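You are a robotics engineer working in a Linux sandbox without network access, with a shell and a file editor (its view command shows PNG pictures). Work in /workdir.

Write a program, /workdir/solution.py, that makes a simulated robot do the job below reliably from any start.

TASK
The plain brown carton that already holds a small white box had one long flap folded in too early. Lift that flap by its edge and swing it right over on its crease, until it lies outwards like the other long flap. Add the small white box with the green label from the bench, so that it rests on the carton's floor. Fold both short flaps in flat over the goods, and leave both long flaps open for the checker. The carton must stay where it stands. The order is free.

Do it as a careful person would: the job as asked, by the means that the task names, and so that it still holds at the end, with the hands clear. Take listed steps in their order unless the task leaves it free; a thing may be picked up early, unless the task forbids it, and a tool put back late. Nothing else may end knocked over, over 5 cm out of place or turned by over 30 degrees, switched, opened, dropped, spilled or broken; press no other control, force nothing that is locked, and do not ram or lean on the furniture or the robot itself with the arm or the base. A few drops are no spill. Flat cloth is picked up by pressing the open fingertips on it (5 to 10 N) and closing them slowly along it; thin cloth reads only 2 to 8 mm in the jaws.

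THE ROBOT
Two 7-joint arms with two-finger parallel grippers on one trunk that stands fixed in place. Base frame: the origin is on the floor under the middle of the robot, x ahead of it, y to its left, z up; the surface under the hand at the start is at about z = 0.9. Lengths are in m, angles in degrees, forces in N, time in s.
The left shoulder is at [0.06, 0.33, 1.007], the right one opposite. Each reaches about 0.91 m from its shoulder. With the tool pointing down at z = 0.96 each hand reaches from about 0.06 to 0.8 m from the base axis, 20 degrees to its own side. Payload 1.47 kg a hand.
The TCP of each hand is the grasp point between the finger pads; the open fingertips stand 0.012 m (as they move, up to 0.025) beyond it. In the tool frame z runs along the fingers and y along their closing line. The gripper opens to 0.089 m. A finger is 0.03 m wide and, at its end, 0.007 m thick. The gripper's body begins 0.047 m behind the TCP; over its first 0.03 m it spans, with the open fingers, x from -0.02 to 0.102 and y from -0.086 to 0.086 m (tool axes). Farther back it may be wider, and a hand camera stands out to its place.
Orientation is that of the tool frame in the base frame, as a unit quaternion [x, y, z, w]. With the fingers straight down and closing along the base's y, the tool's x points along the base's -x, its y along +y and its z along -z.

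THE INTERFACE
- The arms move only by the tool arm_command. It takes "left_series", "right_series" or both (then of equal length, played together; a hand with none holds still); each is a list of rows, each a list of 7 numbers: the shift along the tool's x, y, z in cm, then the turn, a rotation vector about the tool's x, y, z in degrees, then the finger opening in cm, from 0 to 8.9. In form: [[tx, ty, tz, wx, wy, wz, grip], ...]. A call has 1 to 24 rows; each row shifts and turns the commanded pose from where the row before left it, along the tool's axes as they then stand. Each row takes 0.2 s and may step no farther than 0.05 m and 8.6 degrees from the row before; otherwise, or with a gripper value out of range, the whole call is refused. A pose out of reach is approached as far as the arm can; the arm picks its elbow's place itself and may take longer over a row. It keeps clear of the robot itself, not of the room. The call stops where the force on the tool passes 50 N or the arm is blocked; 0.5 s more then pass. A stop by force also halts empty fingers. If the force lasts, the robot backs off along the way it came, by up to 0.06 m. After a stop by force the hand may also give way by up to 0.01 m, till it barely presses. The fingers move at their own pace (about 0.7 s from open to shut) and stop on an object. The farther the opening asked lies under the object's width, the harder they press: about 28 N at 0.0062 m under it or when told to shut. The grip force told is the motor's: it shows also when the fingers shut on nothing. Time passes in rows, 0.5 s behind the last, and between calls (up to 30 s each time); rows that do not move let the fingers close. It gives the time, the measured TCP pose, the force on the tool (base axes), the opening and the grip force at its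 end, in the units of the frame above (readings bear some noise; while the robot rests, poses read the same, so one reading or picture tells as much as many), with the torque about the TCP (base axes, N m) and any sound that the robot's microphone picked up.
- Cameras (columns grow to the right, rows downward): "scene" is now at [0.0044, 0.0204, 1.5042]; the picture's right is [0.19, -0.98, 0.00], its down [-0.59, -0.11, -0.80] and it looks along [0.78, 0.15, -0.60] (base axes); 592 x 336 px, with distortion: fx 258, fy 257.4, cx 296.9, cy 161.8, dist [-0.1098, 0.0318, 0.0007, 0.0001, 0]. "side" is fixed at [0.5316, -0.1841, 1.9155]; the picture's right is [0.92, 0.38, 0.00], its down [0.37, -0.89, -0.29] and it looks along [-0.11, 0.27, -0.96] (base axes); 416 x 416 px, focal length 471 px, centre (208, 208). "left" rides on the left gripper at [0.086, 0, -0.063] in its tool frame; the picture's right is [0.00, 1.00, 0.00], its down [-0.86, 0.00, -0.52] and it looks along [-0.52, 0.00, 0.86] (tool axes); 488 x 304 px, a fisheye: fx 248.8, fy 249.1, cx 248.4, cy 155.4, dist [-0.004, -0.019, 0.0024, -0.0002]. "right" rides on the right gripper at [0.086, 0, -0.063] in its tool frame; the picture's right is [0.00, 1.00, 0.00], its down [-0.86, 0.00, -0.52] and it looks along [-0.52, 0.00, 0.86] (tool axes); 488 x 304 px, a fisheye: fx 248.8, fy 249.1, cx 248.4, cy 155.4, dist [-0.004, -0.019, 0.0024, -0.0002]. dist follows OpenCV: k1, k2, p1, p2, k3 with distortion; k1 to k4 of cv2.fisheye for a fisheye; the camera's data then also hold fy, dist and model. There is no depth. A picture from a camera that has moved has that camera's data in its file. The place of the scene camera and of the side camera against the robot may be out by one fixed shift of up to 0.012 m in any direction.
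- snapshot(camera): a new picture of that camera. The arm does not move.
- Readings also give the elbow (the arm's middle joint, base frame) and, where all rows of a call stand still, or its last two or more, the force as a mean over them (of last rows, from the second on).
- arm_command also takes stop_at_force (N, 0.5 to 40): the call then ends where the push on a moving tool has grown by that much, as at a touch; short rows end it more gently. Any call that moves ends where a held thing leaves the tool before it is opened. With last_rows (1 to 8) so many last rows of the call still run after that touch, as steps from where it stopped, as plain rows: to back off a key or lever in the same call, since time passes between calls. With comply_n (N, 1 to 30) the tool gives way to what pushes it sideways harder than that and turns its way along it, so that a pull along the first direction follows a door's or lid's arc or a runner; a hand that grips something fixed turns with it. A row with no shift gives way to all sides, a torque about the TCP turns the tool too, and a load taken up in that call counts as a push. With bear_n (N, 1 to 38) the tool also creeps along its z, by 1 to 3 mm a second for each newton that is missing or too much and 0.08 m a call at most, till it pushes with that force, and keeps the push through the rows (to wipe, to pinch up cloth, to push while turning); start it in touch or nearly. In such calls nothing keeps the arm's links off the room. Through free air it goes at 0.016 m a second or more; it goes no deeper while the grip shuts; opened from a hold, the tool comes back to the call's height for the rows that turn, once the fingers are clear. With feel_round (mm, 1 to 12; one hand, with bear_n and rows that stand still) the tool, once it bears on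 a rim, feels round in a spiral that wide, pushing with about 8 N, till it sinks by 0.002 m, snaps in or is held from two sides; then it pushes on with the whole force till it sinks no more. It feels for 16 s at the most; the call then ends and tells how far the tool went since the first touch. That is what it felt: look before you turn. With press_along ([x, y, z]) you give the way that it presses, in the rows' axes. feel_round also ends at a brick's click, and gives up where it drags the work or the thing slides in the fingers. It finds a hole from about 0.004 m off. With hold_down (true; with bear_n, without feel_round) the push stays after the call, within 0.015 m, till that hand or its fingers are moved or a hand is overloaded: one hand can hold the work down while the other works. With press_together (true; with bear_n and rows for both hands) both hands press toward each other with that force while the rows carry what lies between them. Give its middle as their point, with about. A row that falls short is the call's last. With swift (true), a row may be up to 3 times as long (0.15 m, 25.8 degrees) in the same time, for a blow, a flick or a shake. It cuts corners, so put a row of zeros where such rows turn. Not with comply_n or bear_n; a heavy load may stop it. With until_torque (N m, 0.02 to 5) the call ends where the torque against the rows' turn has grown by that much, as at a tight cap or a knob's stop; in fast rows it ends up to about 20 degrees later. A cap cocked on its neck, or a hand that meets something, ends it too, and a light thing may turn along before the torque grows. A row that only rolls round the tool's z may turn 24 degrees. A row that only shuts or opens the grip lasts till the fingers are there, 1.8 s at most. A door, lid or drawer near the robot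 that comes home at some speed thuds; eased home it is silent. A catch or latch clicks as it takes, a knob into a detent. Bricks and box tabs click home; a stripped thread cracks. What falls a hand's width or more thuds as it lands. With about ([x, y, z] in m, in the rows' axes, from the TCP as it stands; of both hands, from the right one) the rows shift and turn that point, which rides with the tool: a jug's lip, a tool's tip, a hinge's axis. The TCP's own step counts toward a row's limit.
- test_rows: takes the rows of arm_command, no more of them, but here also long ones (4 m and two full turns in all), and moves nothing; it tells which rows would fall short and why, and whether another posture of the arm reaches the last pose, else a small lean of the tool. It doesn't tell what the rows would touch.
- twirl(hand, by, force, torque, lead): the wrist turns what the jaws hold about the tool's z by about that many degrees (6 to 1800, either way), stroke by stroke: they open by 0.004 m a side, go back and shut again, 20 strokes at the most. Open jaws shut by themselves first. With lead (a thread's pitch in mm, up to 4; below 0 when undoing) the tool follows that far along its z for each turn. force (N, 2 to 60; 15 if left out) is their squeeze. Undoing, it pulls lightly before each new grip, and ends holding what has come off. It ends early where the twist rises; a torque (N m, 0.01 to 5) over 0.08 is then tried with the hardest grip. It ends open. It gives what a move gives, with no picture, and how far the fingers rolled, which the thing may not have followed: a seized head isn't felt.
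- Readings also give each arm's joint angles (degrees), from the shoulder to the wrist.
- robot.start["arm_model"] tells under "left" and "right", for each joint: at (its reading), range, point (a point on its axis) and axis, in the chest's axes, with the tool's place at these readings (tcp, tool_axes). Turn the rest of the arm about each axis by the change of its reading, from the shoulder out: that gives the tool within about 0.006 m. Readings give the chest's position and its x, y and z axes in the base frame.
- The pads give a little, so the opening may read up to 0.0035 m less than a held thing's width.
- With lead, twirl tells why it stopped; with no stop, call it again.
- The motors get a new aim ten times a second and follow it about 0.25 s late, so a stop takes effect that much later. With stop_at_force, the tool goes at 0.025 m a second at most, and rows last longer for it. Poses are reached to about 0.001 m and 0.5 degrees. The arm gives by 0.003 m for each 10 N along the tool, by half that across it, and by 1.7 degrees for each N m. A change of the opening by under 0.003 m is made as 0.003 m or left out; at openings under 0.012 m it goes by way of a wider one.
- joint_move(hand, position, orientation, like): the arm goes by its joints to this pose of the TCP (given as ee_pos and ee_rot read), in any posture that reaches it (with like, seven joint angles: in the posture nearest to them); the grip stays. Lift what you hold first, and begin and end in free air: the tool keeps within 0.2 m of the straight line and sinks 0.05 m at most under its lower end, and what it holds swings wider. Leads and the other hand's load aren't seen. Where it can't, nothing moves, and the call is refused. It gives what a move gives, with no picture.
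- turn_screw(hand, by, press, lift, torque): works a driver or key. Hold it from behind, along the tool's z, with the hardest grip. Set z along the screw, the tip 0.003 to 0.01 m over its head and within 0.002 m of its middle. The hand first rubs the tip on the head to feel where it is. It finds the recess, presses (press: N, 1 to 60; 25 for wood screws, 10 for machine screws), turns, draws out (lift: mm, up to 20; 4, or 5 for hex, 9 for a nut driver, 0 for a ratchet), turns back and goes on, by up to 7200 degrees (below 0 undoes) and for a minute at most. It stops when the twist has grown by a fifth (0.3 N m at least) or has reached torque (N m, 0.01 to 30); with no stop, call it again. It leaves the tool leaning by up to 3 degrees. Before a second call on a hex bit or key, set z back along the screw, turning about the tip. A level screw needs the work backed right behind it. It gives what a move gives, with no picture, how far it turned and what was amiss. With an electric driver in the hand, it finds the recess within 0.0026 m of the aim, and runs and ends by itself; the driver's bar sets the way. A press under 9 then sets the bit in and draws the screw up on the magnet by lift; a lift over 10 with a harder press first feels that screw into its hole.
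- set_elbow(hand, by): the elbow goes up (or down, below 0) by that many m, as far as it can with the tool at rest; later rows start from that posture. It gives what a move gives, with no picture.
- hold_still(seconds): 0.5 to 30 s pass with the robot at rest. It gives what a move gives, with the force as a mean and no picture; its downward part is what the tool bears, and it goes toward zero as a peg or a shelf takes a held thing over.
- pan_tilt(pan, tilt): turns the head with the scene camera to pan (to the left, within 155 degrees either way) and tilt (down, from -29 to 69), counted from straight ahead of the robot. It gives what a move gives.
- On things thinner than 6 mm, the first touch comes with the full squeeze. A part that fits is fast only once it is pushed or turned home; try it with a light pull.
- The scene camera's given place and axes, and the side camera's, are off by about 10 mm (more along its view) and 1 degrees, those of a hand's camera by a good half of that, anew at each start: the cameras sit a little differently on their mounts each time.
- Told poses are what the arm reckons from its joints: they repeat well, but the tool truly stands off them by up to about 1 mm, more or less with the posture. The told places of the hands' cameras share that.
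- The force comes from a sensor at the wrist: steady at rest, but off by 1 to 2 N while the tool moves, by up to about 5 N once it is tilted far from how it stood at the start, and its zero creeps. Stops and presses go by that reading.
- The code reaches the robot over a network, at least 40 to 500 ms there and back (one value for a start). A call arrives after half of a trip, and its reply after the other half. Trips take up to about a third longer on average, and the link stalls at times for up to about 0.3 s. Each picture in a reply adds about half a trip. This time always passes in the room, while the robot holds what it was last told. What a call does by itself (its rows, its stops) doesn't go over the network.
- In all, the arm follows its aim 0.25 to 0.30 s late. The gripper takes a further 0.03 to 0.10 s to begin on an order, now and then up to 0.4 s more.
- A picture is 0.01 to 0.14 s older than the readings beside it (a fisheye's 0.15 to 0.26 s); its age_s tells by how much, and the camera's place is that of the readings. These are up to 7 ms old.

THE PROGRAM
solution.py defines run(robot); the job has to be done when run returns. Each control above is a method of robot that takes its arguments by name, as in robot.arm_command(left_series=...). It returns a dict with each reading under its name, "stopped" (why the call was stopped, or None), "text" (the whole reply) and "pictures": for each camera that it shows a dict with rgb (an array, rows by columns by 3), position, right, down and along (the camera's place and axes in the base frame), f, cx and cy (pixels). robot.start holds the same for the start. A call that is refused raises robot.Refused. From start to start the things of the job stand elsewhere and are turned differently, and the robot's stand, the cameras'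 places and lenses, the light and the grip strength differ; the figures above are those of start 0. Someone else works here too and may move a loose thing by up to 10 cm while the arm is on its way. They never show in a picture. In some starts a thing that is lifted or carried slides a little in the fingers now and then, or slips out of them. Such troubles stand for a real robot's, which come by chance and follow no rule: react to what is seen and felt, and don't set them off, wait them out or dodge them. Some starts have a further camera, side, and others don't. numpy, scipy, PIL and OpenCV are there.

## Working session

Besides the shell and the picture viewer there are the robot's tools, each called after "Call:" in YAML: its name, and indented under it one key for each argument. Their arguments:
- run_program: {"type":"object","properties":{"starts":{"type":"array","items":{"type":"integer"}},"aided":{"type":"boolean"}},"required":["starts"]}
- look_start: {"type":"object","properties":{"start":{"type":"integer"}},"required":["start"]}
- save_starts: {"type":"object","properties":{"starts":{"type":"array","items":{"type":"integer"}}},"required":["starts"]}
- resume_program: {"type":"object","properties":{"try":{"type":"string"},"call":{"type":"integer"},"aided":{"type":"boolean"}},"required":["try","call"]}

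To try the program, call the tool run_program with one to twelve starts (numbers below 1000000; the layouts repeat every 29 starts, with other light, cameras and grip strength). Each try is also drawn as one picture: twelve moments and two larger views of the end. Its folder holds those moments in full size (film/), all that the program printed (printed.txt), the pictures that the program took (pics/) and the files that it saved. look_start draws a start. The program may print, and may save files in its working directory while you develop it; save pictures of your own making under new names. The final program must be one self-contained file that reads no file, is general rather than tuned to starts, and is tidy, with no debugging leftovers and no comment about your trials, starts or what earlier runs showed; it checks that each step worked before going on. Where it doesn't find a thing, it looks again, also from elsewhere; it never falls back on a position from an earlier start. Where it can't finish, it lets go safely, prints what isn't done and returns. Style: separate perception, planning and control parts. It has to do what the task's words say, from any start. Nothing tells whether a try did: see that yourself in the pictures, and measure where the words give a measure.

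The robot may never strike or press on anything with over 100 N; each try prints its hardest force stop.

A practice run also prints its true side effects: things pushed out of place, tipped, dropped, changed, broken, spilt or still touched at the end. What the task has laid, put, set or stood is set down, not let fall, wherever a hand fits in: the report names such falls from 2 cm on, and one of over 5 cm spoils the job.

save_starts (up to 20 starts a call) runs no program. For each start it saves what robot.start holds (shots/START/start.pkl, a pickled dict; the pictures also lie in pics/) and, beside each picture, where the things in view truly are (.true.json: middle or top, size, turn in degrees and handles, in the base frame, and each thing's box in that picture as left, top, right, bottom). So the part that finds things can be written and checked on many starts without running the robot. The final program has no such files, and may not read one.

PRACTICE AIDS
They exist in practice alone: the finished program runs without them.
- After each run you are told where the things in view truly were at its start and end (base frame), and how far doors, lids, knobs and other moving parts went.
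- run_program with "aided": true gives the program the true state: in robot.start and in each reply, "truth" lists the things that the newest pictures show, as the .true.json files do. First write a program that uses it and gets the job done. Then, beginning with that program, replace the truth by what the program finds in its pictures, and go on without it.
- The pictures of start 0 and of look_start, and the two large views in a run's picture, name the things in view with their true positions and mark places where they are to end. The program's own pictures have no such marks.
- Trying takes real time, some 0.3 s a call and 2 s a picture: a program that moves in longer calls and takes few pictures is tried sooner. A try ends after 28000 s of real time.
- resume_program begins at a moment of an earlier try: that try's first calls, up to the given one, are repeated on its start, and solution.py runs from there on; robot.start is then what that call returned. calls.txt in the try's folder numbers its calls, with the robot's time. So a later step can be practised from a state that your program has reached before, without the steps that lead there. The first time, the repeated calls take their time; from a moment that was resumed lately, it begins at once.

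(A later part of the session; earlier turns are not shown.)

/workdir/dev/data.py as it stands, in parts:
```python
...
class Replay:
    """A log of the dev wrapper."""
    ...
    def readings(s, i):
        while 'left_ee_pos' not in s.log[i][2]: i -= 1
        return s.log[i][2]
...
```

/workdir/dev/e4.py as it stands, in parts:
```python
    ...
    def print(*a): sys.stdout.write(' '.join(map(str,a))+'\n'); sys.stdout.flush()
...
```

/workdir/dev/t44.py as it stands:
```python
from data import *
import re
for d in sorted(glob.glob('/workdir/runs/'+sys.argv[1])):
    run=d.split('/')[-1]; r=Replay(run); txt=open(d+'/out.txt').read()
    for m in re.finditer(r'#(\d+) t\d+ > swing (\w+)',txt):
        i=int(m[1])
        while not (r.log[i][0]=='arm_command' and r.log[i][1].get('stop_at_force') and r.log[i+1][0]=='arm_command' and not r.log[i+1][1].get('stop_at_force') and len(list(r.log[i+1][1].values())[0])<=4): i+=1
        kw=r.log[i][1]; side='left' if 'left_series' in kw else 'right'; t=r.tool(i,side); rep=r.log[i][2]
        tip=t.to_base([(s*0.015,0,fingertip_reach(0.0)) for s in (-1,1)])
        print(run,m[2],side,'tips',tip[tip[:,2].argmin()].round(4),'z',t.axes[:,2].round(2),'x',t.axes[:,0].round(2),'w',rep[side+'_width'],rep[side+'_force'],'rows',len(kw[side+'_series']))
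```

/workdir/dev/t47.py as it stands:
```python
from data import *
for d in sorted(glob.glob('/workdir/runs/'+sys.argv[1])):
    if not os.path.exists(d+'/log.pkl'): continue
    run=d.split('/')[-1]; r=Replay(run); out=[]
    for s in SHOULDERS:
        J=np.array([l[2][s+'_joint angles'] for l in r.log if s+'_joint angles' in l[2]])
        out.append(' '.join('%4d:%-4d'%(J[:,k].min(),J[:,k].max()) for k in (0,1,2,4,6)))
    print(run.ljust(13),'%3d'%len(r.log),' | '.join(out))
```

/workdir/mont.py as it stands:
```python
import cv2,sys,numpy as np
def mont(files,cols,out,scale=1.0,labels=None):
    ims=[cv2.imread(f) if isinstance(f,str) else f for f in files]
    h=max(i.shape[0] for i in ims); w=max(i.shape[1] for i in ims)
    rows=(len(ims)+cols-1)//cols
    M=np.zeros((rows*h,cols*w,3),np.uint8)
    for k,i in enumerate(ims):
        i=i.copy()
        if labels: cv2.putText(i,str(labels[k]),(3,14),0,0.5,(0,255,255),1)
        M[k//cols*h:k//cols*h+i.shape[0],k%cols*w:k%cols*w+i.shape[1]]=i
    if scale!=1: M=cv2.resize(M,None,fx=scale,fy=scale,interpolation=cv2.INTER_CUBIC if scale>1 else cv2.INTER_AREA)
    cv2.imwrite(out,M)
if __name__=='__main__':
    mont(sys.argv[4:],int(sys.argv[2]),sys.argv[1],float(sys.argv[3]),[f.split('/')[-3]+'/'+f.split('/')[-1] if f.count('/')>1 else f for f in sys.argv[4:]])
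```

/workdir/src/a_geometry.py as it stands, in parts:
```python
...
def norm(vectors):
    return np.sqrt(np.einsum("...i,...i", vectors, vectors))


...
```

```bash
cd /workdir; grep -h "joint_move\|REFUSED" runs/020*/out.txt | sed 's/  */ /g' | cut -c1-220; timeout 500 python3 -u dev/t47.py '020*'; timeout 100 python3 -u dev/t44.py '020*' | grep -v back | cut -c1-60,105-
```

```text
 #45 joint_move left [102.3, -18.7, -70.9, 64.9, -8.4, 131.4, -136.3] => [23.7, -2.3, -16.9, 65.1, 6.3, 131.0, -155.0] [0.3795, 0.2692, 1.2704] [0.3796, 0.2693, 1.2701] None dt 2.4
 #44 joint_move left [83.0, -8.0, -66.9, 65.6, 0.4, 130.4, -147.9] => [14.2, -2.3, -8.1, 65.3, 6.5, 131.1, -155.6] [0.3794, 0.2707, 1.2698] [0.3791, 0.2707, 1.2698] None dt 2.1
 #150 joint_move left [-144.2, 34.4, 149.1, 87.1, -19.8, 121.9, -91.0] => [-13.6, -25.2, -8.5, 88.4, -4.1, 116.8, -112.9] [0.2993, 0.4606, 1.2694] [0.299, 0.4609, 1.2693] None dt 4.2
 #178 joint_move right [-29.1, -29.0, 46.7, 102.6, 26.8, 68.1, -12.1] => [10.4, -18.1, 20.8, 103.5, 4.8, 63.4, 3.1] [0.4641, -0.0486, 1.2223] [0.4645, -0.0481, 1.2226] None dt 1.8
 #5 joint_move right [118.6, -35.5, -61.0, 63.6, -22.9, 136.0, -117.6] => [42.5, -3.1, -34.5, 65.6, 5.6, 130.5, -153.5] [0.3799, -0.2695, 1.2705] [0.3797, -0.2696, 1.2704] None dt 2.8
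 #45 joint_move left [93.6, -12.7, -71.0, 65.3, -3.5, 130.5, -142.4] => [22.6, -2.1, -16.2, 64.7, 6.3, 131.1, -154.9] [0.3802, 0.271, 1.2709] [0.3805, 0.271, 1.2715] None dt 2.8
 #48 joint_move left [80.6, -6.8, -66.1, 65.4, 1.4, 130.7, -149.0] => [12.3, -2.6, -6.4, 65.7, 6.6, 130.8, -155.5] [0.3792, 0.2703, 1.2699] [0.3792, 0.2705, 1.2696] None dt 2.3
 #5 joint_move right [65.8, -4.9, -55.0, 65.8, 3.8, 130.2, -151.5] => [19.0, -2.7, -12.8, 65.9, 6.5, 130.5, -155.0] [0.3798, -0.2709, 1.2698] [0.3799, -0.2707, 1.2695] None dt 1.9
 #38 joint_move right [-32.6, -20.8, 48.4, 98.9, 18.9, 64.9, -6.2] => [8.1, -13.0, 17.8, 99.6, 1.5, 62.4, 5.4] [0.5181, -0.0888, 1.2233] [0.518, -0.089, 1.223] None dt 1.7
 #47 joint_move left [103.4, -20.4, -69.6, 65.2, -9.9, 131.5, -134.6] => [28.2, -2.6, -21.1, 65.3, 5.9, 130.9, -154.7] [0.3793, 0.2695, 1.2704] [0.3791, 0.2699, 1.2708] None dt 2.3
020_start124  150  -47:102   -79:41    -70:36    -26:43   -155:6    |  -27:53    -33:11    -33:48    -41:42   -156:50  
020_start125  178  -27:83    -56:34    -66:53    -28:43   -155:12   |  -37:50    -36:18    -33:59    -51:43   -155:59  
020_start126  192 -147:63    -49:52    -41:159   -38:43   -155:50   |  -42:49    -35:18    -29:59    -53:43   -156:60  
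020_start127  145  -29:93    -85:25    -71:17    -24:46   -154:14   |  -37:118   -48:16    -61:57    -49:43   -156:58  
020_start128  154  -51:80    -88:37    -66:21    -26:43   -155:25   |  -59:26    -40:18    -27:69    -54:43   -155:151 
020_start129  152    3:103   -44:21    -69:25    -26:49   -155:5    |  -35:70    -31:25    -55:56    -54:50   -155:80  
020_start124 left left tips [ 0.529 -0.073  1.004] z [ 0.   .1, 0.1, -1.5] rows 8
020_start124 right right tips [ 0.53  -0.188  1.006] z [ 0. , 1.5, 0.4] rows 8
020_start125 left left tips [ 0.529 -0.023  1.006] z [-0.   0, 0.1, 0.2] rows 7
020_start125 right right tips [ 0.531 -0.138  1.007] z [-0. -0.3, -0.1, -0.7] rows 8
020_start126 left left tips [ 0.529 -0.023  1.007] z [ 0.   5, 0.4, 0.6] rows 8
020_start126 right right tips [ 0.53  -0.138  1.005] z [ 0. 0.1, -0.4, -0.3] rows 8
020_start127 left left tips [ 0.53  -0.022  1.005] z [-0.   3, -0.3, 0.0] rows 8
020_start127 right right tips [ 0.531 -0.137  1.005] z [ 0. -0.7, 0.7, 0.6] rows 8
020_start128 left left tips [ 0.531 -0.072  1.006] z [-0.   2, -0.4, 0.4] rows 8
020_start128 right right tips [ 0.531 -0.188  1.005] z [-0. 2, 0.1, 0.2] rows 8
020_start129 left left tips [ 0.581 -0.072  1.006] z [ 0.   8, -0.5, 1.4] rows 8
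020_start129 right right tips [ 0.581 -0.186  1.005] z [-0. 6, 0.3, -0.5] rows 8
```

```bash
cd /workdir; cat > dev/t48.py <<'E'
from data import *
def fk(m,q):
    R=np.eye(3); p=np.zeros(3)
    for k in range(7):
        r=Rotation.from_rotvec(np.radians(q[k]-m['at'][k])*np.array(m['axis'][k])).as_matrix(); c=np.array(m['point'][k])
        p=p+R@(c-r@c); R=R@r
    return R@np.array(m['tcp'])+p+(0,0,1.007)
for d in sorted(glob.glob('/workdir/runs/'+sys.argv[1])):
    r=Replay(d.split('/')[-1])
    for i,l in enumerate(r.log):
        if l[0]=='joint_move':
            s=l[1]['hand']; a=np.array(r.readings(i-1)[s+'_joint angles']); b=np.array(l[2][s+'_joint angles']); m=r.log[0][2]['arm_model'][s]
            P=np.array([fk(m,a+t*(b-a)) for t in np.linspace(0,1,21)]); dv=P-P[0]
            print(d[-8:],i,s,P[0],'dev',dv[norm(dv).argmax()],'low %.3f'%dv[:,2].min())
E
timeout 300 python3 -u dev/t48.py '020*'
```

```text
start124 45 left [0.38  0.269 1.271] dev [-0.025 -0.     0.025] low -0.000
start125 44 left [0.379 0.27  1.27 ] dev [-0.008 -0.001  0.009] low -0.000
start126 150 left [0.299 0.46  1.269] dev [ 0.098 -0.015 -0.144] low -0.144
start126 178 right [ 0.464 -0.048  1.222] dev [-0.007 -0.006  0.013] low 0.000
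start127 5 right [ 0.38 -0.27  1.27] dev [-0.044 -0.008  0.04 ] low -0.000
start127 45 left [0.38  0.271 1.271] dev [-0.015 -0.001  0.016] low 0.000
start128 48 left [0.379 0.27  1.27 ] dev [-0.006 -0.     0.007] low -0.000
start129 5 right [ 0.38  -0.271  1.27 ] dev [-0.002  0.     0.002] low -0.001
start129 38 right [ 0.518 -0.089  1.223] dev [-0.005 -0.004  0.012] low 0.000
start129 47 left [0.379 0.269 1.27 ] dev [-0.026  0.001  0.026] low 0.000
```

Call:
run_program:
  starts: [130,131,132,133,134,135,136,137]

```text
start 130: the program ran to its end; ended at 284 s after 151 calls; force stops 0; side effects: none; picture: runs/021_start130/film.png
truly, at the start (base frame, m): order box long back flap middle [0.576, -0.08, 1.023], turned to 21.6 degrees (shut 0.0, open 190.0); box of cable clips middle [0.302, 0.391, 0.925], turned 40.0 degrees; order box inside top [0.53, -0.08, 0.904], turned -90.0 degrees; order box short left flap middle [0.53, 0.061, 1.036], turned to 125.0 degrees (shut 0.0, open 190.0); order box short right flap middle [0.53, -0.221, 1.036], turned to 125.0 degrees (shut 0.0, open 190.0); order box long front flap middle [0.407, -0.08, 1.007], turned to 180.5 degrees (shut 0.0, open 190.0); staple gun magazine slider middle [0.529, 0.334, 0.916], slid to 0.0 (shut 0.0, open 0.09); staple gun lever middle [0.548, 0.456, 1.032], turned to -0.0 degrees (shut 0.0, open 22.0); order box middle [0.53, -0.08, 0.953], turned -90.0 degrees; stretch film dispenser middle [0.669, 0.263, 0.936], turned -52.0 degrees; box of wood screws middle [0.53, -0.14, 0.934], turned -90.0 degrees
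truly, at the end (base frame, m): order box long back flap middle [0.653, -0.08, 1.008], turned to 180.1 degrees (shut 0.0, open 190.0); box of cable clips middle [0.525, -0.026, 0.929], turned -53.0 degrees; order box inside top [0.53, -0.08, 0.904], turned -90.0 degrees; order box short left flap middle [0.53, -0.002, 1.003], turned to 0.7 degrees (shut 0.0, open 190.0); order box short right flap middle [0.53, -0.158, 1.003], turned to 0.5 degrees (shut 0.0, open 190.0); order box long front flap middle [0.407, -0.08, 1.007], turned to 181.0 degrees (shut 0.0, open 190.0); staple gun lever middle [0.548, 0.456, 1.032], turned to -0.0 degrees (shut 0.0, open 22.0); staple gun magazine slider middle [0.529, 0.334, 0.916], slid to 0.0 (shut 0.0, open 0.09); box of wood screws middle [0.53, -0.14, 0.934], turned -90.0 degrees; staple gun middle [0.545, 0.436, 0.961], turned -99.0 degrees; order box middle [0.53, -0.08, 0.953], turned -90.0 degrees; stretch film dispenser middle [0.669, 0.263, 0.936], turned -52.0 degrees; tape gun middle [0.638, -0.386, 0.933], turned -112.0 degrees
truly, parts that move: order box long back flap turns from 0 (shut) to 190 (open) degrees: 21.6 at the start, 21.6 to 180.1 on the way, 180.1 at the end; order box short left flap turns from 0 (shut) to 190 (open) degrees: 125 at the start, 0.7 to 125.1 on the way, 0.7 at the end; order box short right flap turns from 0 (shut) to 190 (open) degrees: 125 at the start, 0.5 to 125.2 on the way, 0.5 at the end; order box long front flap turns from 0 (shut) to 190 (open) degrees: 180.5 at the start, 180.5 to 181 on the way, 181 at the end; staple gun magazine slider slides from 0 (shut) to 90 (open) mm: 0 at the start, 0 to 0 on the way, 0 at the end; staple gun lever turns from 0 (shut) to 22 (open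) degrees: -0 at the start, -0 to -0 on the way, -0 at the end; tape gun tape roll turns from 0 (shut) to 360 (open) degrees: 0.1 at the start, 0.1 to 0.1 on the way, 0.1 at the end; tape gun pressure roller turns from 0 (shut) to 360 (open) degrees: -0 at the start, -0 to -0 on the way, -0 at the end
Done.

start 131: the program ran to its end; ended at 312 s after 149 calls; force stops 0; side effects: none; picture: runs/021_start131/film.png
truly, at the start (base frame, m): order box long back flap middle [0.626, -0.18, 1.023], turned to 21.6 degrees (shut 0.0, open 190.0); box of cable clips middle [0.377, 0.073, 0.925], turned 156.0 degrees; order box inside top [0.58, -0.18, 0.904], turned -90.0 degrees; order box short left flap middle [0.58, -0.039, 1.036], turned to 125.0 degrees (shut 0.0, open 190.0); order box short right flap middle [0.58, -0.321, 1.036], turned to 125.0 degrees (shut 0.0, open 190.0); order box long front flap middle [0.457, -0.18, 1.007], turned to 180.5 degrees (shut 0.0, open 190.0); order box middle [0.58, -0.18, 0.953], turned -90.0 degrees; staple gun magazine slider middle [0.579, 0.234, 0.916], slid to 0.0 (shut 0.0, open 0.09); box of wood screws middle [0.58, -0.24, 0.934], turned -90.0 degrees; stretch film dispenser middle [0.719, 0.163, 0.936], turned -52.0 degrees; staple gun lever middle [0.598, 0.356, 1.032], turned to -0.0 degrees (shut 0.0, open 22.0)
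truly, at the end (base frame, m): order box long back flap middle [0.703, -0.18, 1.008], turned to 179.9 degrees (shut 0.0, open 190.0); box of cable clips middle [0.579, -0.127, 0.929], turned 120.0 degrees; order box inside top [0.58, -0.18, 0.904], turned -90.0 degrees; order box short left flap middle [0.58, -0.102, 1.004], turned to 1.1 degrees (shut 0.0, open 190.0); order box short right flap middle [0.58, -0.258, 1.004], turned to 0.9 degrees (shut 0.0, open 190.0); order box long front flap middle [0.457, -0.18, 1.007], turned to 181.1 degrees (shut 0.0, open 190.0); staple gun lever middle [0.598, 0.356, 1.032], turned to -0.0 degrees (shut 0.0, open 22.0); box of wood screws middle [0.58, -0.24, 0.934], turned -90.0 degrees; staple gun middle [0.595, 0.336, 0.961], turned -99.0 degrees; order box middle [0.58, -0.18, 0.953], turned -90.0 degrees; staple gun magazine slider middle [0.579, 0.234, 0.916], slid to 0.0 (shut 0.0, open 0.09)
truly, parts that move: order box long back flap turns from 0 (shut) to 190 (open) degrees: 21.6 at the start, 21.6 to 179.9 on the way, 179.9 at the end; order box short left flap turns from 0 (shut) to 190 (open) degrees: 125 at the start, 1.1 to 125.1 on the way, 1.1 at the end; order box short right flap turns from 0 (shut) to 190 (open) degrees: 125 at the start, 0.9 to 125.2 on the way, 0.9 at the end; order box long front flap turns from 0 (shut) to 190 (open) degrees: 180.5 at the start, 180.5 to 181.1 on the way, 181.1 at the end; staple gun magazine slider slides from 0 (shut) to 90 (open) mm: 0 at the start, 0 to 0 on the way, 0 at the end; staple gun lever turns from 0 (shut) to 22 (open) degrees: -0 at the start, -0 to -0 on the way, -0 at the end; stretch film dispenser film roll turns from 0 (shut) to 360 (open)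 degrees: -0 at the start, -0 to -0 on the way, -0 at the end; cable reel first socket flap turns from 0 (shut) to 95 (open) degrees: 0 at the start, 0 to 0 on the way, 0 at the end
Done.

start 132: the program ran to its end; ended at 431 s after 193 calls; force stops 0; side effects: none; picture: runs/021_start132/film.png
truly, at the start (base frame, m): order box long back flap middle [0.626, -0.13, 1.023], turned to 21.6 degrees (shut 0.0, open 190.0); box of cable clips middle [0.44, 0.138, 0.925], turned -25.0 degrees; order box inside top [0.58, -0.13, 0.904], turned -90.0 degrees; order box short left flap middle [0.58, 0.011, 1.036], turned to 125.0 degrees (shut 0.0, open 190.0); order box short right flap middle [0.58, -0.271, 1.036], turned to 125.0 degrees (shut 0.0, open 190.0); order box long front flap middle [0.457, -0.13, 1.007], turned to 180.5 degrees (shut 0.0, open 190.0); order box middle [0.58, -0.13, 0.953], turned -90.0 degrees; staple gun magazine slider middle [0.579, 0.284, 0.916], slid to 0.0 (shut 0.0, open 0.09); box of wood screws middle [0.58, -0.19, 0.934], turned -90.0 degrees; stretch film dispenser middle [0.719, 0.213, 0.936], turned -52.0 degrees; staple gun lever middle [0.598, 0.406, 1.032], turned to -0.0 degrees (shut 0.0, open 22.0)
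truly, at the end (base frame, m): order box long back flap middle [0.703, -0.13, 1.007], turned to 181.0 degrees (shut 0.0, open 190.0); box of cable clips middle [0.584, -0.078, 0.929], turned 60.0 degrees; order box inside top [0.58, -0.13, 0.904], turned -90.0 degrees; order box short left flap middle [0.58, -0.052, 1.003], turned to 0.3 degrees (shut 0.0, open 190.0); order box short right flap middle [0.58, -0.208, 1.003], turned to -0.0 degrees (shut 0.0, open 190.0); order box long front flap middle [0.457, -0.13, 1.007], turned to 181.0 degrees (shut 0.0, open 190.0); staple gun lever middle [0.598, 0.406, 1.032], turned to -0.0 degrees (shut 0.0, open 22.0); box of wood screws middle [0.58, -0.19, 0.934], turned -90.0 degrees; staple gun magazine slider middle [0.579, 0.284, 0.916], slid to 0.0 (shut 0.0, open 0.09); staple gun middle [0.595, 0.386, 0.961], turned -99.0 degrees; order box middle [0.58, -0.13, 0.953], turned -90.0 degrees
truly, parts that move: order box long back flap turns from 0 (shut) to 190 (open) degrees: 21.6 at the start, 21.6 to 181 on the way, 181 at the end; order box short left flap turns from 0 (shut) to 190 (open) degrees: 125 at the start, 0.3 to 125.1 on the way, 0.3 at the end; order box short right flap turns from 0 (shut) to 190 (open) degrees: 125 at the start, -0 to 125.1 on the way, -0 at the end; order box long front flap turns from 0 (shut) to 190 (open) degrees: 180.5 at the start, 180.5 to 181 on the way, 181 at the end; staple gun magazine slider slides from 0 (shut) to 90 (open) mm: 0 at the start, 0 to 0 on the way, 0 at the end; staple gun lever turns from 0 (shut) to 22 (open) degrees: -0 at the start, -0 to -0 on the way, -0 at the end; tape gun tape roll turns from 0 (shut) to 360 (open) degrees: 0.1 at the start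, 0.1 to 0.1 on the way, 0.1 at the end; cable reel first socket flap turns from 0 (shut) to 95 (open) degrees: 0 at the start, 0 to 0 on the way, 0 at the end
Trying again: the box was moved.
Done.

start 133: the program ran to its end; ended at 376 s after 197 calls; force stops 0; side effects: none; picture: runs/021_start133/film.png
truly, at the start (base frame, m): order box long back flap middle [0.576, -0.18, 1.023], turned to 21.6 degrees (shut 0.0, open 190.0); box of cable clips middle [0.436, 0.376, 0.925], turned 175.0 degrees; order box inside top [0.53, -0.18, 0.904], turned -90.0 degrees; order box short left flap middle [0.53, -0.039, 1.036], turned to 125.0 degrees (shut 0.0, open 190.0); order box short right flap middle [0.53, -0.321, 1.036], turned to 125.0 degrees (shut 0.0, open 190.0); order box long front flap middle [0.407, -0.18, 1.007], turned to 180.5 degrees (shut 0.0, open 190.0); order box middle [0.53, -0.18, 0.953], turned -90.0 degrees; box of wood screws middle [0.53, -0.24, 0.934], turned -90.0 degrees; staple gun lever middle [0.548, 0.356, 1.032], turned to -0.0 degrees (shut 0.0, open 22.0); staple gun magazine slider middle [0.529, 0.234, 0.916], slid to 0.0 (shut 0.0, open 0.09)
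truly, at the end (base frame, m): order box long back flap middle [0.653, -0.18, 1.008], turned to 180.2 degrees (shut 0.0, open 190.0); box of cable clips middle [0.525, -0.127, 0.929], turned 127.0 degrees; order box inside top [0.53, -0.18, 0.904], turned -90.0 degrees; order box short left flap middle [0.53, -0.102, 1.004], turned to 0.8 degrees (shut 0.0, open 190.0); order box short right flap middle [0.53, -0.258, 1.003], turned to 0.4 degrees (shut 0.0, open 190.0); order box long front flap middle [0.407, -0.18, 1.007], turned to 181.0 degrees (shut 0.0, open 190.0); staple gun lever middle [0.548, 0.356, 1.032], turned to -0.0 degrees (shut 0.0, open 22.0); box of wood screws middle [0.53, -0.24, 0.934], turned -90.0 degrees; staple gun middle [0.545, 0.336, 0.961], turned -99.0 degrees; order box middle [0.53, -0.18, 0.953], turned -90.0 degrees; staple gun magazine slider middle [0.529, 0.234, 0.916], slid to 0.0 (shut 0.0, open 0.09); cable reel first socket flap middle [0.604, 0.603, 1.096], turned to 0.0 degrees (shut 0.0, open 95.0); stretch film dispenser middle [0.669, 0.163, 0.936], turned -52.0 degrees
truly, parts that move: order box long back flap turns from 0 (shut) to 190 (open) degrees: 21.6 at the start, 21.6 to 180.2 on the way, 180.2 at the end; order box short left flap turns from 0 (shut) to 190 (open) degrees: 125 at the start, 0.8 to 125.1 on the way, 0.8 at the end; order box short right flap turns from 0 (shut) to 190 (open) degrees: 125 at the start, 0.4 to 125.2 on the way, 0.4 at the end; order box long front flap turns from 0 (shut) to 190 (open) degrees: 180.5 at the start, 180.5 to 181 on the way, 181 at the end; staple gun lever turns from 0 (shut) to 22 (open) degrees: -0 at the start, -0 to -0 on the way, -0 at the end; staple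 gun magazine slider slides from 0 (shut) to 90 (open) mm: 0 at the start, 0 to 0 on the way, 0 at the end; cable reel first socket flap turns from 0 (shut) to 95 (open) degrees: 0 at the start, 0 to 0 on the way, 0 at the end; tape gun tape roll turns from 0 (shut) to 360 (open) degrees: 0.1 at the start, 0.1 to 0.1 on the way, 0.1 at the end
Trying again: the box slipped out of the fingers.
Done.

start 134: the program ran to its end; ended at 676 s after 334 calls; force stops 0; side effects: none; picture: runs/021_start134/film.png
truly, at the start (base frame, m): order box long back flap middle [0.576, -0.18, 1.023], turned to 21.6 degrees (shut 0.0, open 190.0); box of cable clips middle [0.407, 0.038, 0.925], turned 3.0 degrees; order box inside top [0.53, -0.18, 0.904], turned -90.0 degrees; order box short left flap middle [0.53, -0.039, 1.036], turned to 125.0 degrees (shut 0.0, open 190.0); order box short right flap middle [0.53, -0.321, 1.036], turned to 125.0 degrees (shut 0.0, open 190.0); order box long front flap middle [0.407, -0.18, 1.007], turned to 180.5 degrees (shut 0.0, open 190.0); box of wood screws middle [0.53, -0.24, 0.934], turned -90.0 degrees; order box middle [0.53, -0.18, 0.953], turned -90.0 degrees; staple gun magazine slider middle [0.529, 0.234, 0.916], slid to 0.0 (shut 0.0, open 0.09); staple gun lever middle [0.548, 0.356, 1.032], turned to -0.0 degrees (shut 0.0, open 22.0)
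truly, at the end (base frame, m): order box long back flap middle [0.653, -0.18, 1.008], turned to 180.1 degrees (shut 0.0, open 190.0); box of cable clips middle [0.529, -0.126, 0.929], turned -60.0 degrees; order box inside top [0.53, -0.18, 0.904], turned -90.0 degrees; order box short left flap middle [0.53, -0.102, 1.004], turned to 1.3 degrees (shut 0.0, open 190.0); order box short right flap middle [0.53, -0.258, 1.004], turned to 1.0 degrees (shut 0.0, open 190.0); order box long front flap middle [0.407, -0.18, 1.007], turned to 181.0 degrees (shut 0.0, open 190.0); staple gun lever middle [0.548, 0.356, 1.032], turned to -0.0 degrees (shut 0.0, open 22.0); staple gun middle [0.545, 0.336, 0.961], turned -99.0 degrees; box of wood screws middle [0.53, -0.24, 0.934], turned -90.0 degrees; order box middle [0.53, -0.18, 0.953], turned -90.0 degrees; staple gun magazine slider middle [0.529, 0.234, 0.916], slid to 0.0 (shut 0.0, open 0.09); cable reel first socket flap middle [0.605, 0.603, 1.096], turned to 0.0 degrees (shut 0.0, open 95.0); stretch film dispenser middle [0.669, 0.163, 0.936], turned -52.0 degrees
truly, parts that move: order box long back flap turns from 0 (shut) to 190 (open) degrees: 21.6 at the start, 21.6 to 180.1 on the way, 180.1 at the end; order box short left flap turns from 0 (shut) to 190 (open) degrees: 125 at the start, 1.3 to 125.1 on the way, 1.3 at the end; order box short right flap turns from 0 (shut) to 190 (open) degrees: 125 at the start, 1 to 125.2 on the way, 1 at the end; order box long front flap turns from 0 (shut) to 190 (open) degrees: 180.5 at the start, 180.5 to 181 on the way, 181 at the end; staple gun magazine slider slides from 0 (shut) to 90 (open) mm: 0 at the start, 0 to 0 on the way, 0 at the end; staple gun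 lever turns from 0 (shut) to 22 (open) degrees: -0 at the start, -0 to -0 on the way, -0 at the end; cable reel first socket flap turns from 0 (shut) to 95 (open) degrees: 0 at the start, 0 to 0 on the way, 0 at the end; tape gun tape roll turns from 0 (shut) to 360 (open) degrees: 0.1 at the start, 0.1 to 0.1 on the way, 0.1 at the end
Trying again: the box was moved.
Done.

start 135: the program ran to its end; ended at 315 s after 182 calls; force stops 0; side effects: none; picture: runs/021_start135/film.png
truly, at the start (base frame, m): order box long back flap middle [0.576, -0.13, 1.023], turned to 21.6 degrees (shut 0.0, open 190.0); box of cable clips middle [0.429, 0.186, 0.925], turned 168.0 degrees; order box inside top [0.53, -0.13, 0.904], turned -90.0 degrees; order box short left flap middle [0.53, 0.011, 1.036], turned to 125.0 degrees (shut 0.0, open 190.0); order box short right flap middle [0.53, -0.271, 1.036], turned to 125.0 degrees (shut 0.0, open 190.0); order box long front flap middle [0.407, -0.13, 1.007], turned to 180.5 degrees (shut 0.0, open 190.0); staple gun magazine slider middle [0.529, 0.284, 0.916], slid to 0.0 (shut 0.0, open 0.09); order box middle [0.53, -0.13, 0.953], turned -90.0 degrees; staple gun lever middle [0.548, 0.406, 1.032], turned to -0.0 degrees (shut 0.0, open 22.0); stretch film dispenser middle [0.669, 0.213, 0.936], turned -52.0 degrees; box of wood screws middle [0.53, -0.19, 0.934], turned -90.0 degrees; staple gun middle [0.545, 0.386, 0.961], turned -99.0 degrees
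truly, at the end (base frame, m): order box long back flap middle [0.653, -0.13, 1.006], turned to 181.9 degrees (shut 0.0, open 190.0); box of cable clips middle [0.527, -0.077, 0.929], turned 120.0 degrees; order box inside top [0.53, -0.13, 0.904], turned -90.0 degrees; order box short left flap middle [0.53, -0.052, 1.003], turned to 0.4 degrees (shut 0.0, open 190.0); order box short right flap middle [0.53, -0.208, 1.003], turned to 0.7 degrees (shut 0.0, open 190.0); order box long front flap middle [0.407, -0.13, 1.007], turned to 181.0 degrees (shut 0.0, open 190.0); staple gun lever middle [0.548, 0.406, 1.032], turned to -0.0 degrees (shut 0.0, open 22.0); box of wood screws middle [0.53, -0.19, 0.934], turned -90.0 degrees; staple gun middle [0.545, 0.386, 0.961], turned -99.0 degrees; staple gun magazine slider middle [0.529, 0.284, 0.916], slid to 0.0 (shut 0.0, open 0.09); order box middle [0.53, -0.13, 0.953], turned -90.0 degrees; stretch film dispenser middle [0.669, 0.213, 0.936], turned -52.0 degrees; tape gun middle [0.638, -0.436, 0.933], turned -112.0 degrees
truly, parts that move: order box long back flap turns from 0 (shut) to 190 (open) degrees: 21.6 at the start, 21.6 to 181.9 on the way, 181.9 at the end; order box short left flap turns from 0 (shut) to 190 (open) degrees: 125 at the start, 0.4 to 125.1 on the way, 0.4 at the end; order box short right flap turns from 0 (shut) to 190 (open) degrees: 125 at the start, 0.7 to 125.2 on the way, 0.7 at the end; order box long front flap turns from 0 (shut) to 190 (open) degrees: 180.5 at the start, 180.5 to 181 on the way, 181 at the end; staple gun magazine slider slides from 0 (shut) to 90 (open) mm: 0 at the start, 0 to 0 on the way, 0 at the end; staple gun lever turns from 0 (shut) to 22 (open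) degrees: -0 at the start, -0 to -0 on the way, -0 at the end; tape gun tape roll turns from 0 (shut) to 360 (open) degrees: 0.1 at the start, 0.1 to 0.1 on the way, 0.1 at the end; tape gun pressure roller turns from 0 (shut) to 360 (open) degrees: -0 at the start, -0 to -0 on the way, -0 at the end
Trying again: the box slipped out of the fingers.
Done.

start 136: the program ran to its end; ended at 291 s after 155 calls; force stops 0; side effects: none; picture: runs/021_start136/film.png
truly, at the start (base frame, m): order box long back flap middle [0.576, -0.08, 1.023], turned to 21.6 degrees (shut 0.0, open 190.0); box of cable clips middle [0.317, 0.406, 0.925], turned 76.0 degrees; order box inside top [0.53, -0.08, 0.904], turned -90.0 degrees; order box short left flap middle [0.53, 0.061, 1.036], turned to 125.0 degrees (shut 0.0, open 190.0); order box short right flap middle [0.53, -0.221, 1.036], turned to 125.0 degrees (shut 0.0, open 190.0); order box long front flap middle [0.407, -0.08, 1.007], turned to 180.5 degrees (shut 0.0, open 190.0); box of wood screws middle [0.53, -0.14, 0.934], turned -90.0 degrees; order box middle [0.53, -0.08, 0.953], turned -90.0 degrees; staple gun magazine slider middle [0.529, 0.334, 0.916], slid to 0.0 (shut 0.0, open 0.09); staple gun lever middle [0.548, 0.456, 1.032], turned to -0.0 degrees (shut 0.0, open 22.0); stretch film dispenser middle [0.669, 0.263, 0.936], turned -52.0 degrees
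truly, at the end (base frame, m): order box long back flap middle [0.653, -0.08, 1.007], turned to 181.0 degrees (shut 0.0, open 190.0); box of cable clips middle [0.531, -0.025, 0.929], turned -59.0 degrees; order box inside top [0.53, -0.08, 0.904], turned -90.0 degrees; order box short left flap middle [0.53, -0.002, 1.004], turned to 1.0 degrees (shut 0.0, open 190.0); order box short right flap middle [0.53, -0.158, 1.004], turned to 1.3 degrees (shut 0.0, open 190.0); order box long front flap middle [0.407, -0.08, 1.007], turned to 180.9 degrees (shut 0.0, open 190.0); staple gun lever middle [0.548, 0.456, 1.032], turned to -0.0 degrees (shut 0.0, open 22.0); staple gun magazine slider middle [0.529, 0.334, 0.916], slid to 0.0 (shut 0.0, open 0.09); box of wood screws middle [0.53, -0.14, 0.934], turned -90.0 degrees; staple gun middle [0.545, 0.436, 0.961], turned -99.0 degrees; order box middle [0.53, -0.08, 0.953], turned -90.0 degrees; stretch film dispenser middle [0.669, 0.263, 0.936], turned -52.0 degrees; tape gun middle [0.638, -0.386, 0.933], turned -112.0 degrees
truly, parts that move: order box long back flap turns from 0 (shut) to 190 (open) degrees: 21.6 at the start, 21.6 to 181 on the way, 181 at the end; order box short left flap turns from 0 (shut) to 190 (open) degrees: 125 at the start, 1 to 125.1 on the way, 1 at the end; order box short right flap turns from 0 (shut) to 190 (open) degrees: 125 at the start, 1.3 to 125.1 on the way, 1.3 at the end; order box long front flap turns from 0 (shut) to 190 (open) degrees: 180.5 at the start, 180.5 to 180.9 on the way, 180.9 at the end; staple gun magazine slider slides from 0 (shut) to 90 (open) mm: 0 at the start, 0 to 0 on the way, 0 at the end; staple gun lever turns from 0 (shut) to 22 (open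) degrees: -0 at the start, -0 to -0 on the way, -0 at the end; tape gun tape roll turns from 0 (shut) to 360 (open) degrees: 0.1 at the start, 0.1 to 0.1 on the way, 0.1 at the end; tape gun pressure roller turns from 0 (shut) to 360 (open) degrees: -0 at the start, -0 to -0 on the way, -0 at the end
Done.

start 137: the program ran to its end; ended at 358 s after 184 calls; force stops 0; side effects: none; picture: runs/021_start137/film.png
truly, at the start (base frame, m): order box long back flap middle [0.576, -0.08, 1.023], turned to 21.6 degrees (shut 0.0, open 190.0); box of cable clips middle [0.358, 0.154, 0.925], turned -165.0 degrees; order box inside top [0.53, -0.08, 0.904], turned -90.0 degrees; order box short left flap middle [0.53, 0.061, 1.036], turned to 125.0 degrees (shut 0.0, open 190.0); order box short right flap middle [0.53, -0.221, 1.036], turned to 125.0 degrees (shut 0.0, open 190.0); order box long front flap middle [0.407, -0.08, 1.007], turned to 180.5 degrees (shut 0.0, open 190.0); box of wood screws middle [0.53, -0.14, 0.934], turned -90.0 degrees; order box middle [0.53, -0.08, 0.953], turned -90.0 degrees
truly, at the end (base frame, m): order box long back flap middle [0.653, -0.08, 1.008], turned to 180.3 degrees (shut 0.0, open 190.0); box of cable clips middle [0.53, -0.028, 0.929], turned 60.0 degrees; order box short left flap middle [0.53, -0.002, 1.003], turned to 0.2 degrees (shut 0.0, open 190.0); order box short right flap middle [0.53, -0.158, 1.004], turned to 1.0 degrees (shut 0.0, open 190.0); order box long front flap middle [0.407, -0.08, 1.007], turned to 181.0 degrees (shut 0.0, open 190.0); staple gun lever middle [0.548, 0.456, 1.032], turned to -0.0 degrees (shut 0.0, open 22.0); staple gun magazine slider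 middle [0.529, 0.334, 0.916], slid to 0.0 (shut 0.0, open 0.09); box of wood screws middle [0.53, -0.14, 0.934], turned -90.0 degrees; staple gun middle [0.545, 0.436, 0.961], turned -99.0 degrees; order box middle [0.53, -0.08, 0.953], turned -90.0 degrees; stretch film dispenser middle [0.669, 0.263, 0.936], turned -52.0 degrees; tape gun middle [0.638, -0.386, 0.933], turned -112.0 degrees
truly, parts that move: order box long back flap turns from 0 (shut) to 190 (open) degrees: 21.6 at the start, 21.6 to 180.3 on the way, 180.3 at the end; order box short left flap turns from 0 (shut) to 190 (open) degrees: 125 at the start, 0.2 to 125.1 on the way, 0.2 at the end; order box short right flap turns from 0 (shut) to 190 (open) degrees: 125 at the start, 1 to 125.2 on the way, 1 at the end; order box long front flap turns from 0 (shut) to 190 (open) degrees: 180.5 at the start, 180.5 to 181 on the way, 181 at the end; staple gun lever turns from 0 (shut) to 22 (open) degrees: -0 at the start, -0 to -0 on the way, -0 at the end; staple gun magazine slider slides from 0 (shut) to 90 (open) mm: 0 at the start, 0 to 0 on the way, 0 at the end; tape gun tape roll turns from 0 (shut) to 360 (open) degrees: 0.1 at the start, 0.1 to 0.1 on the way, 0.1 at the end; tape gun pressure roller turns from 0 (shut) to 360 (open) degrees: -0 at the start, -0 to -0 on the way, -0 at the end
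Trying again: the box was moved.
Done.
```

```bash
cd /workdir && ls && cat build.sh && wc -l src/*.py && ./build.sh final && wc -l solution.py && python3 -m py_compile solution.py && echo ok
```

```text
build.sh
dev
dump.py
mont.py
pics
runs
shots
solution.py
src
src_bak1
src_bak2
src_bak3
start0
v
#!/bin/sh
cd /workdir
if [ "$1" = final ]; then cat src/*.py > solution.py; else cat src/*.py dev/wrap.py > solution.py; fi
python3 -c "import ast;ast.parse(open('/workdir/solution.py').read())"
  227 src/a_geometry.py
  240 src/b_fit.py
  244 src/c_find.py
  417 src/d_plan.py
  107 src/e_control.py
  348 src/f_job.py
 1583 total
1583 solution.py
ok
```

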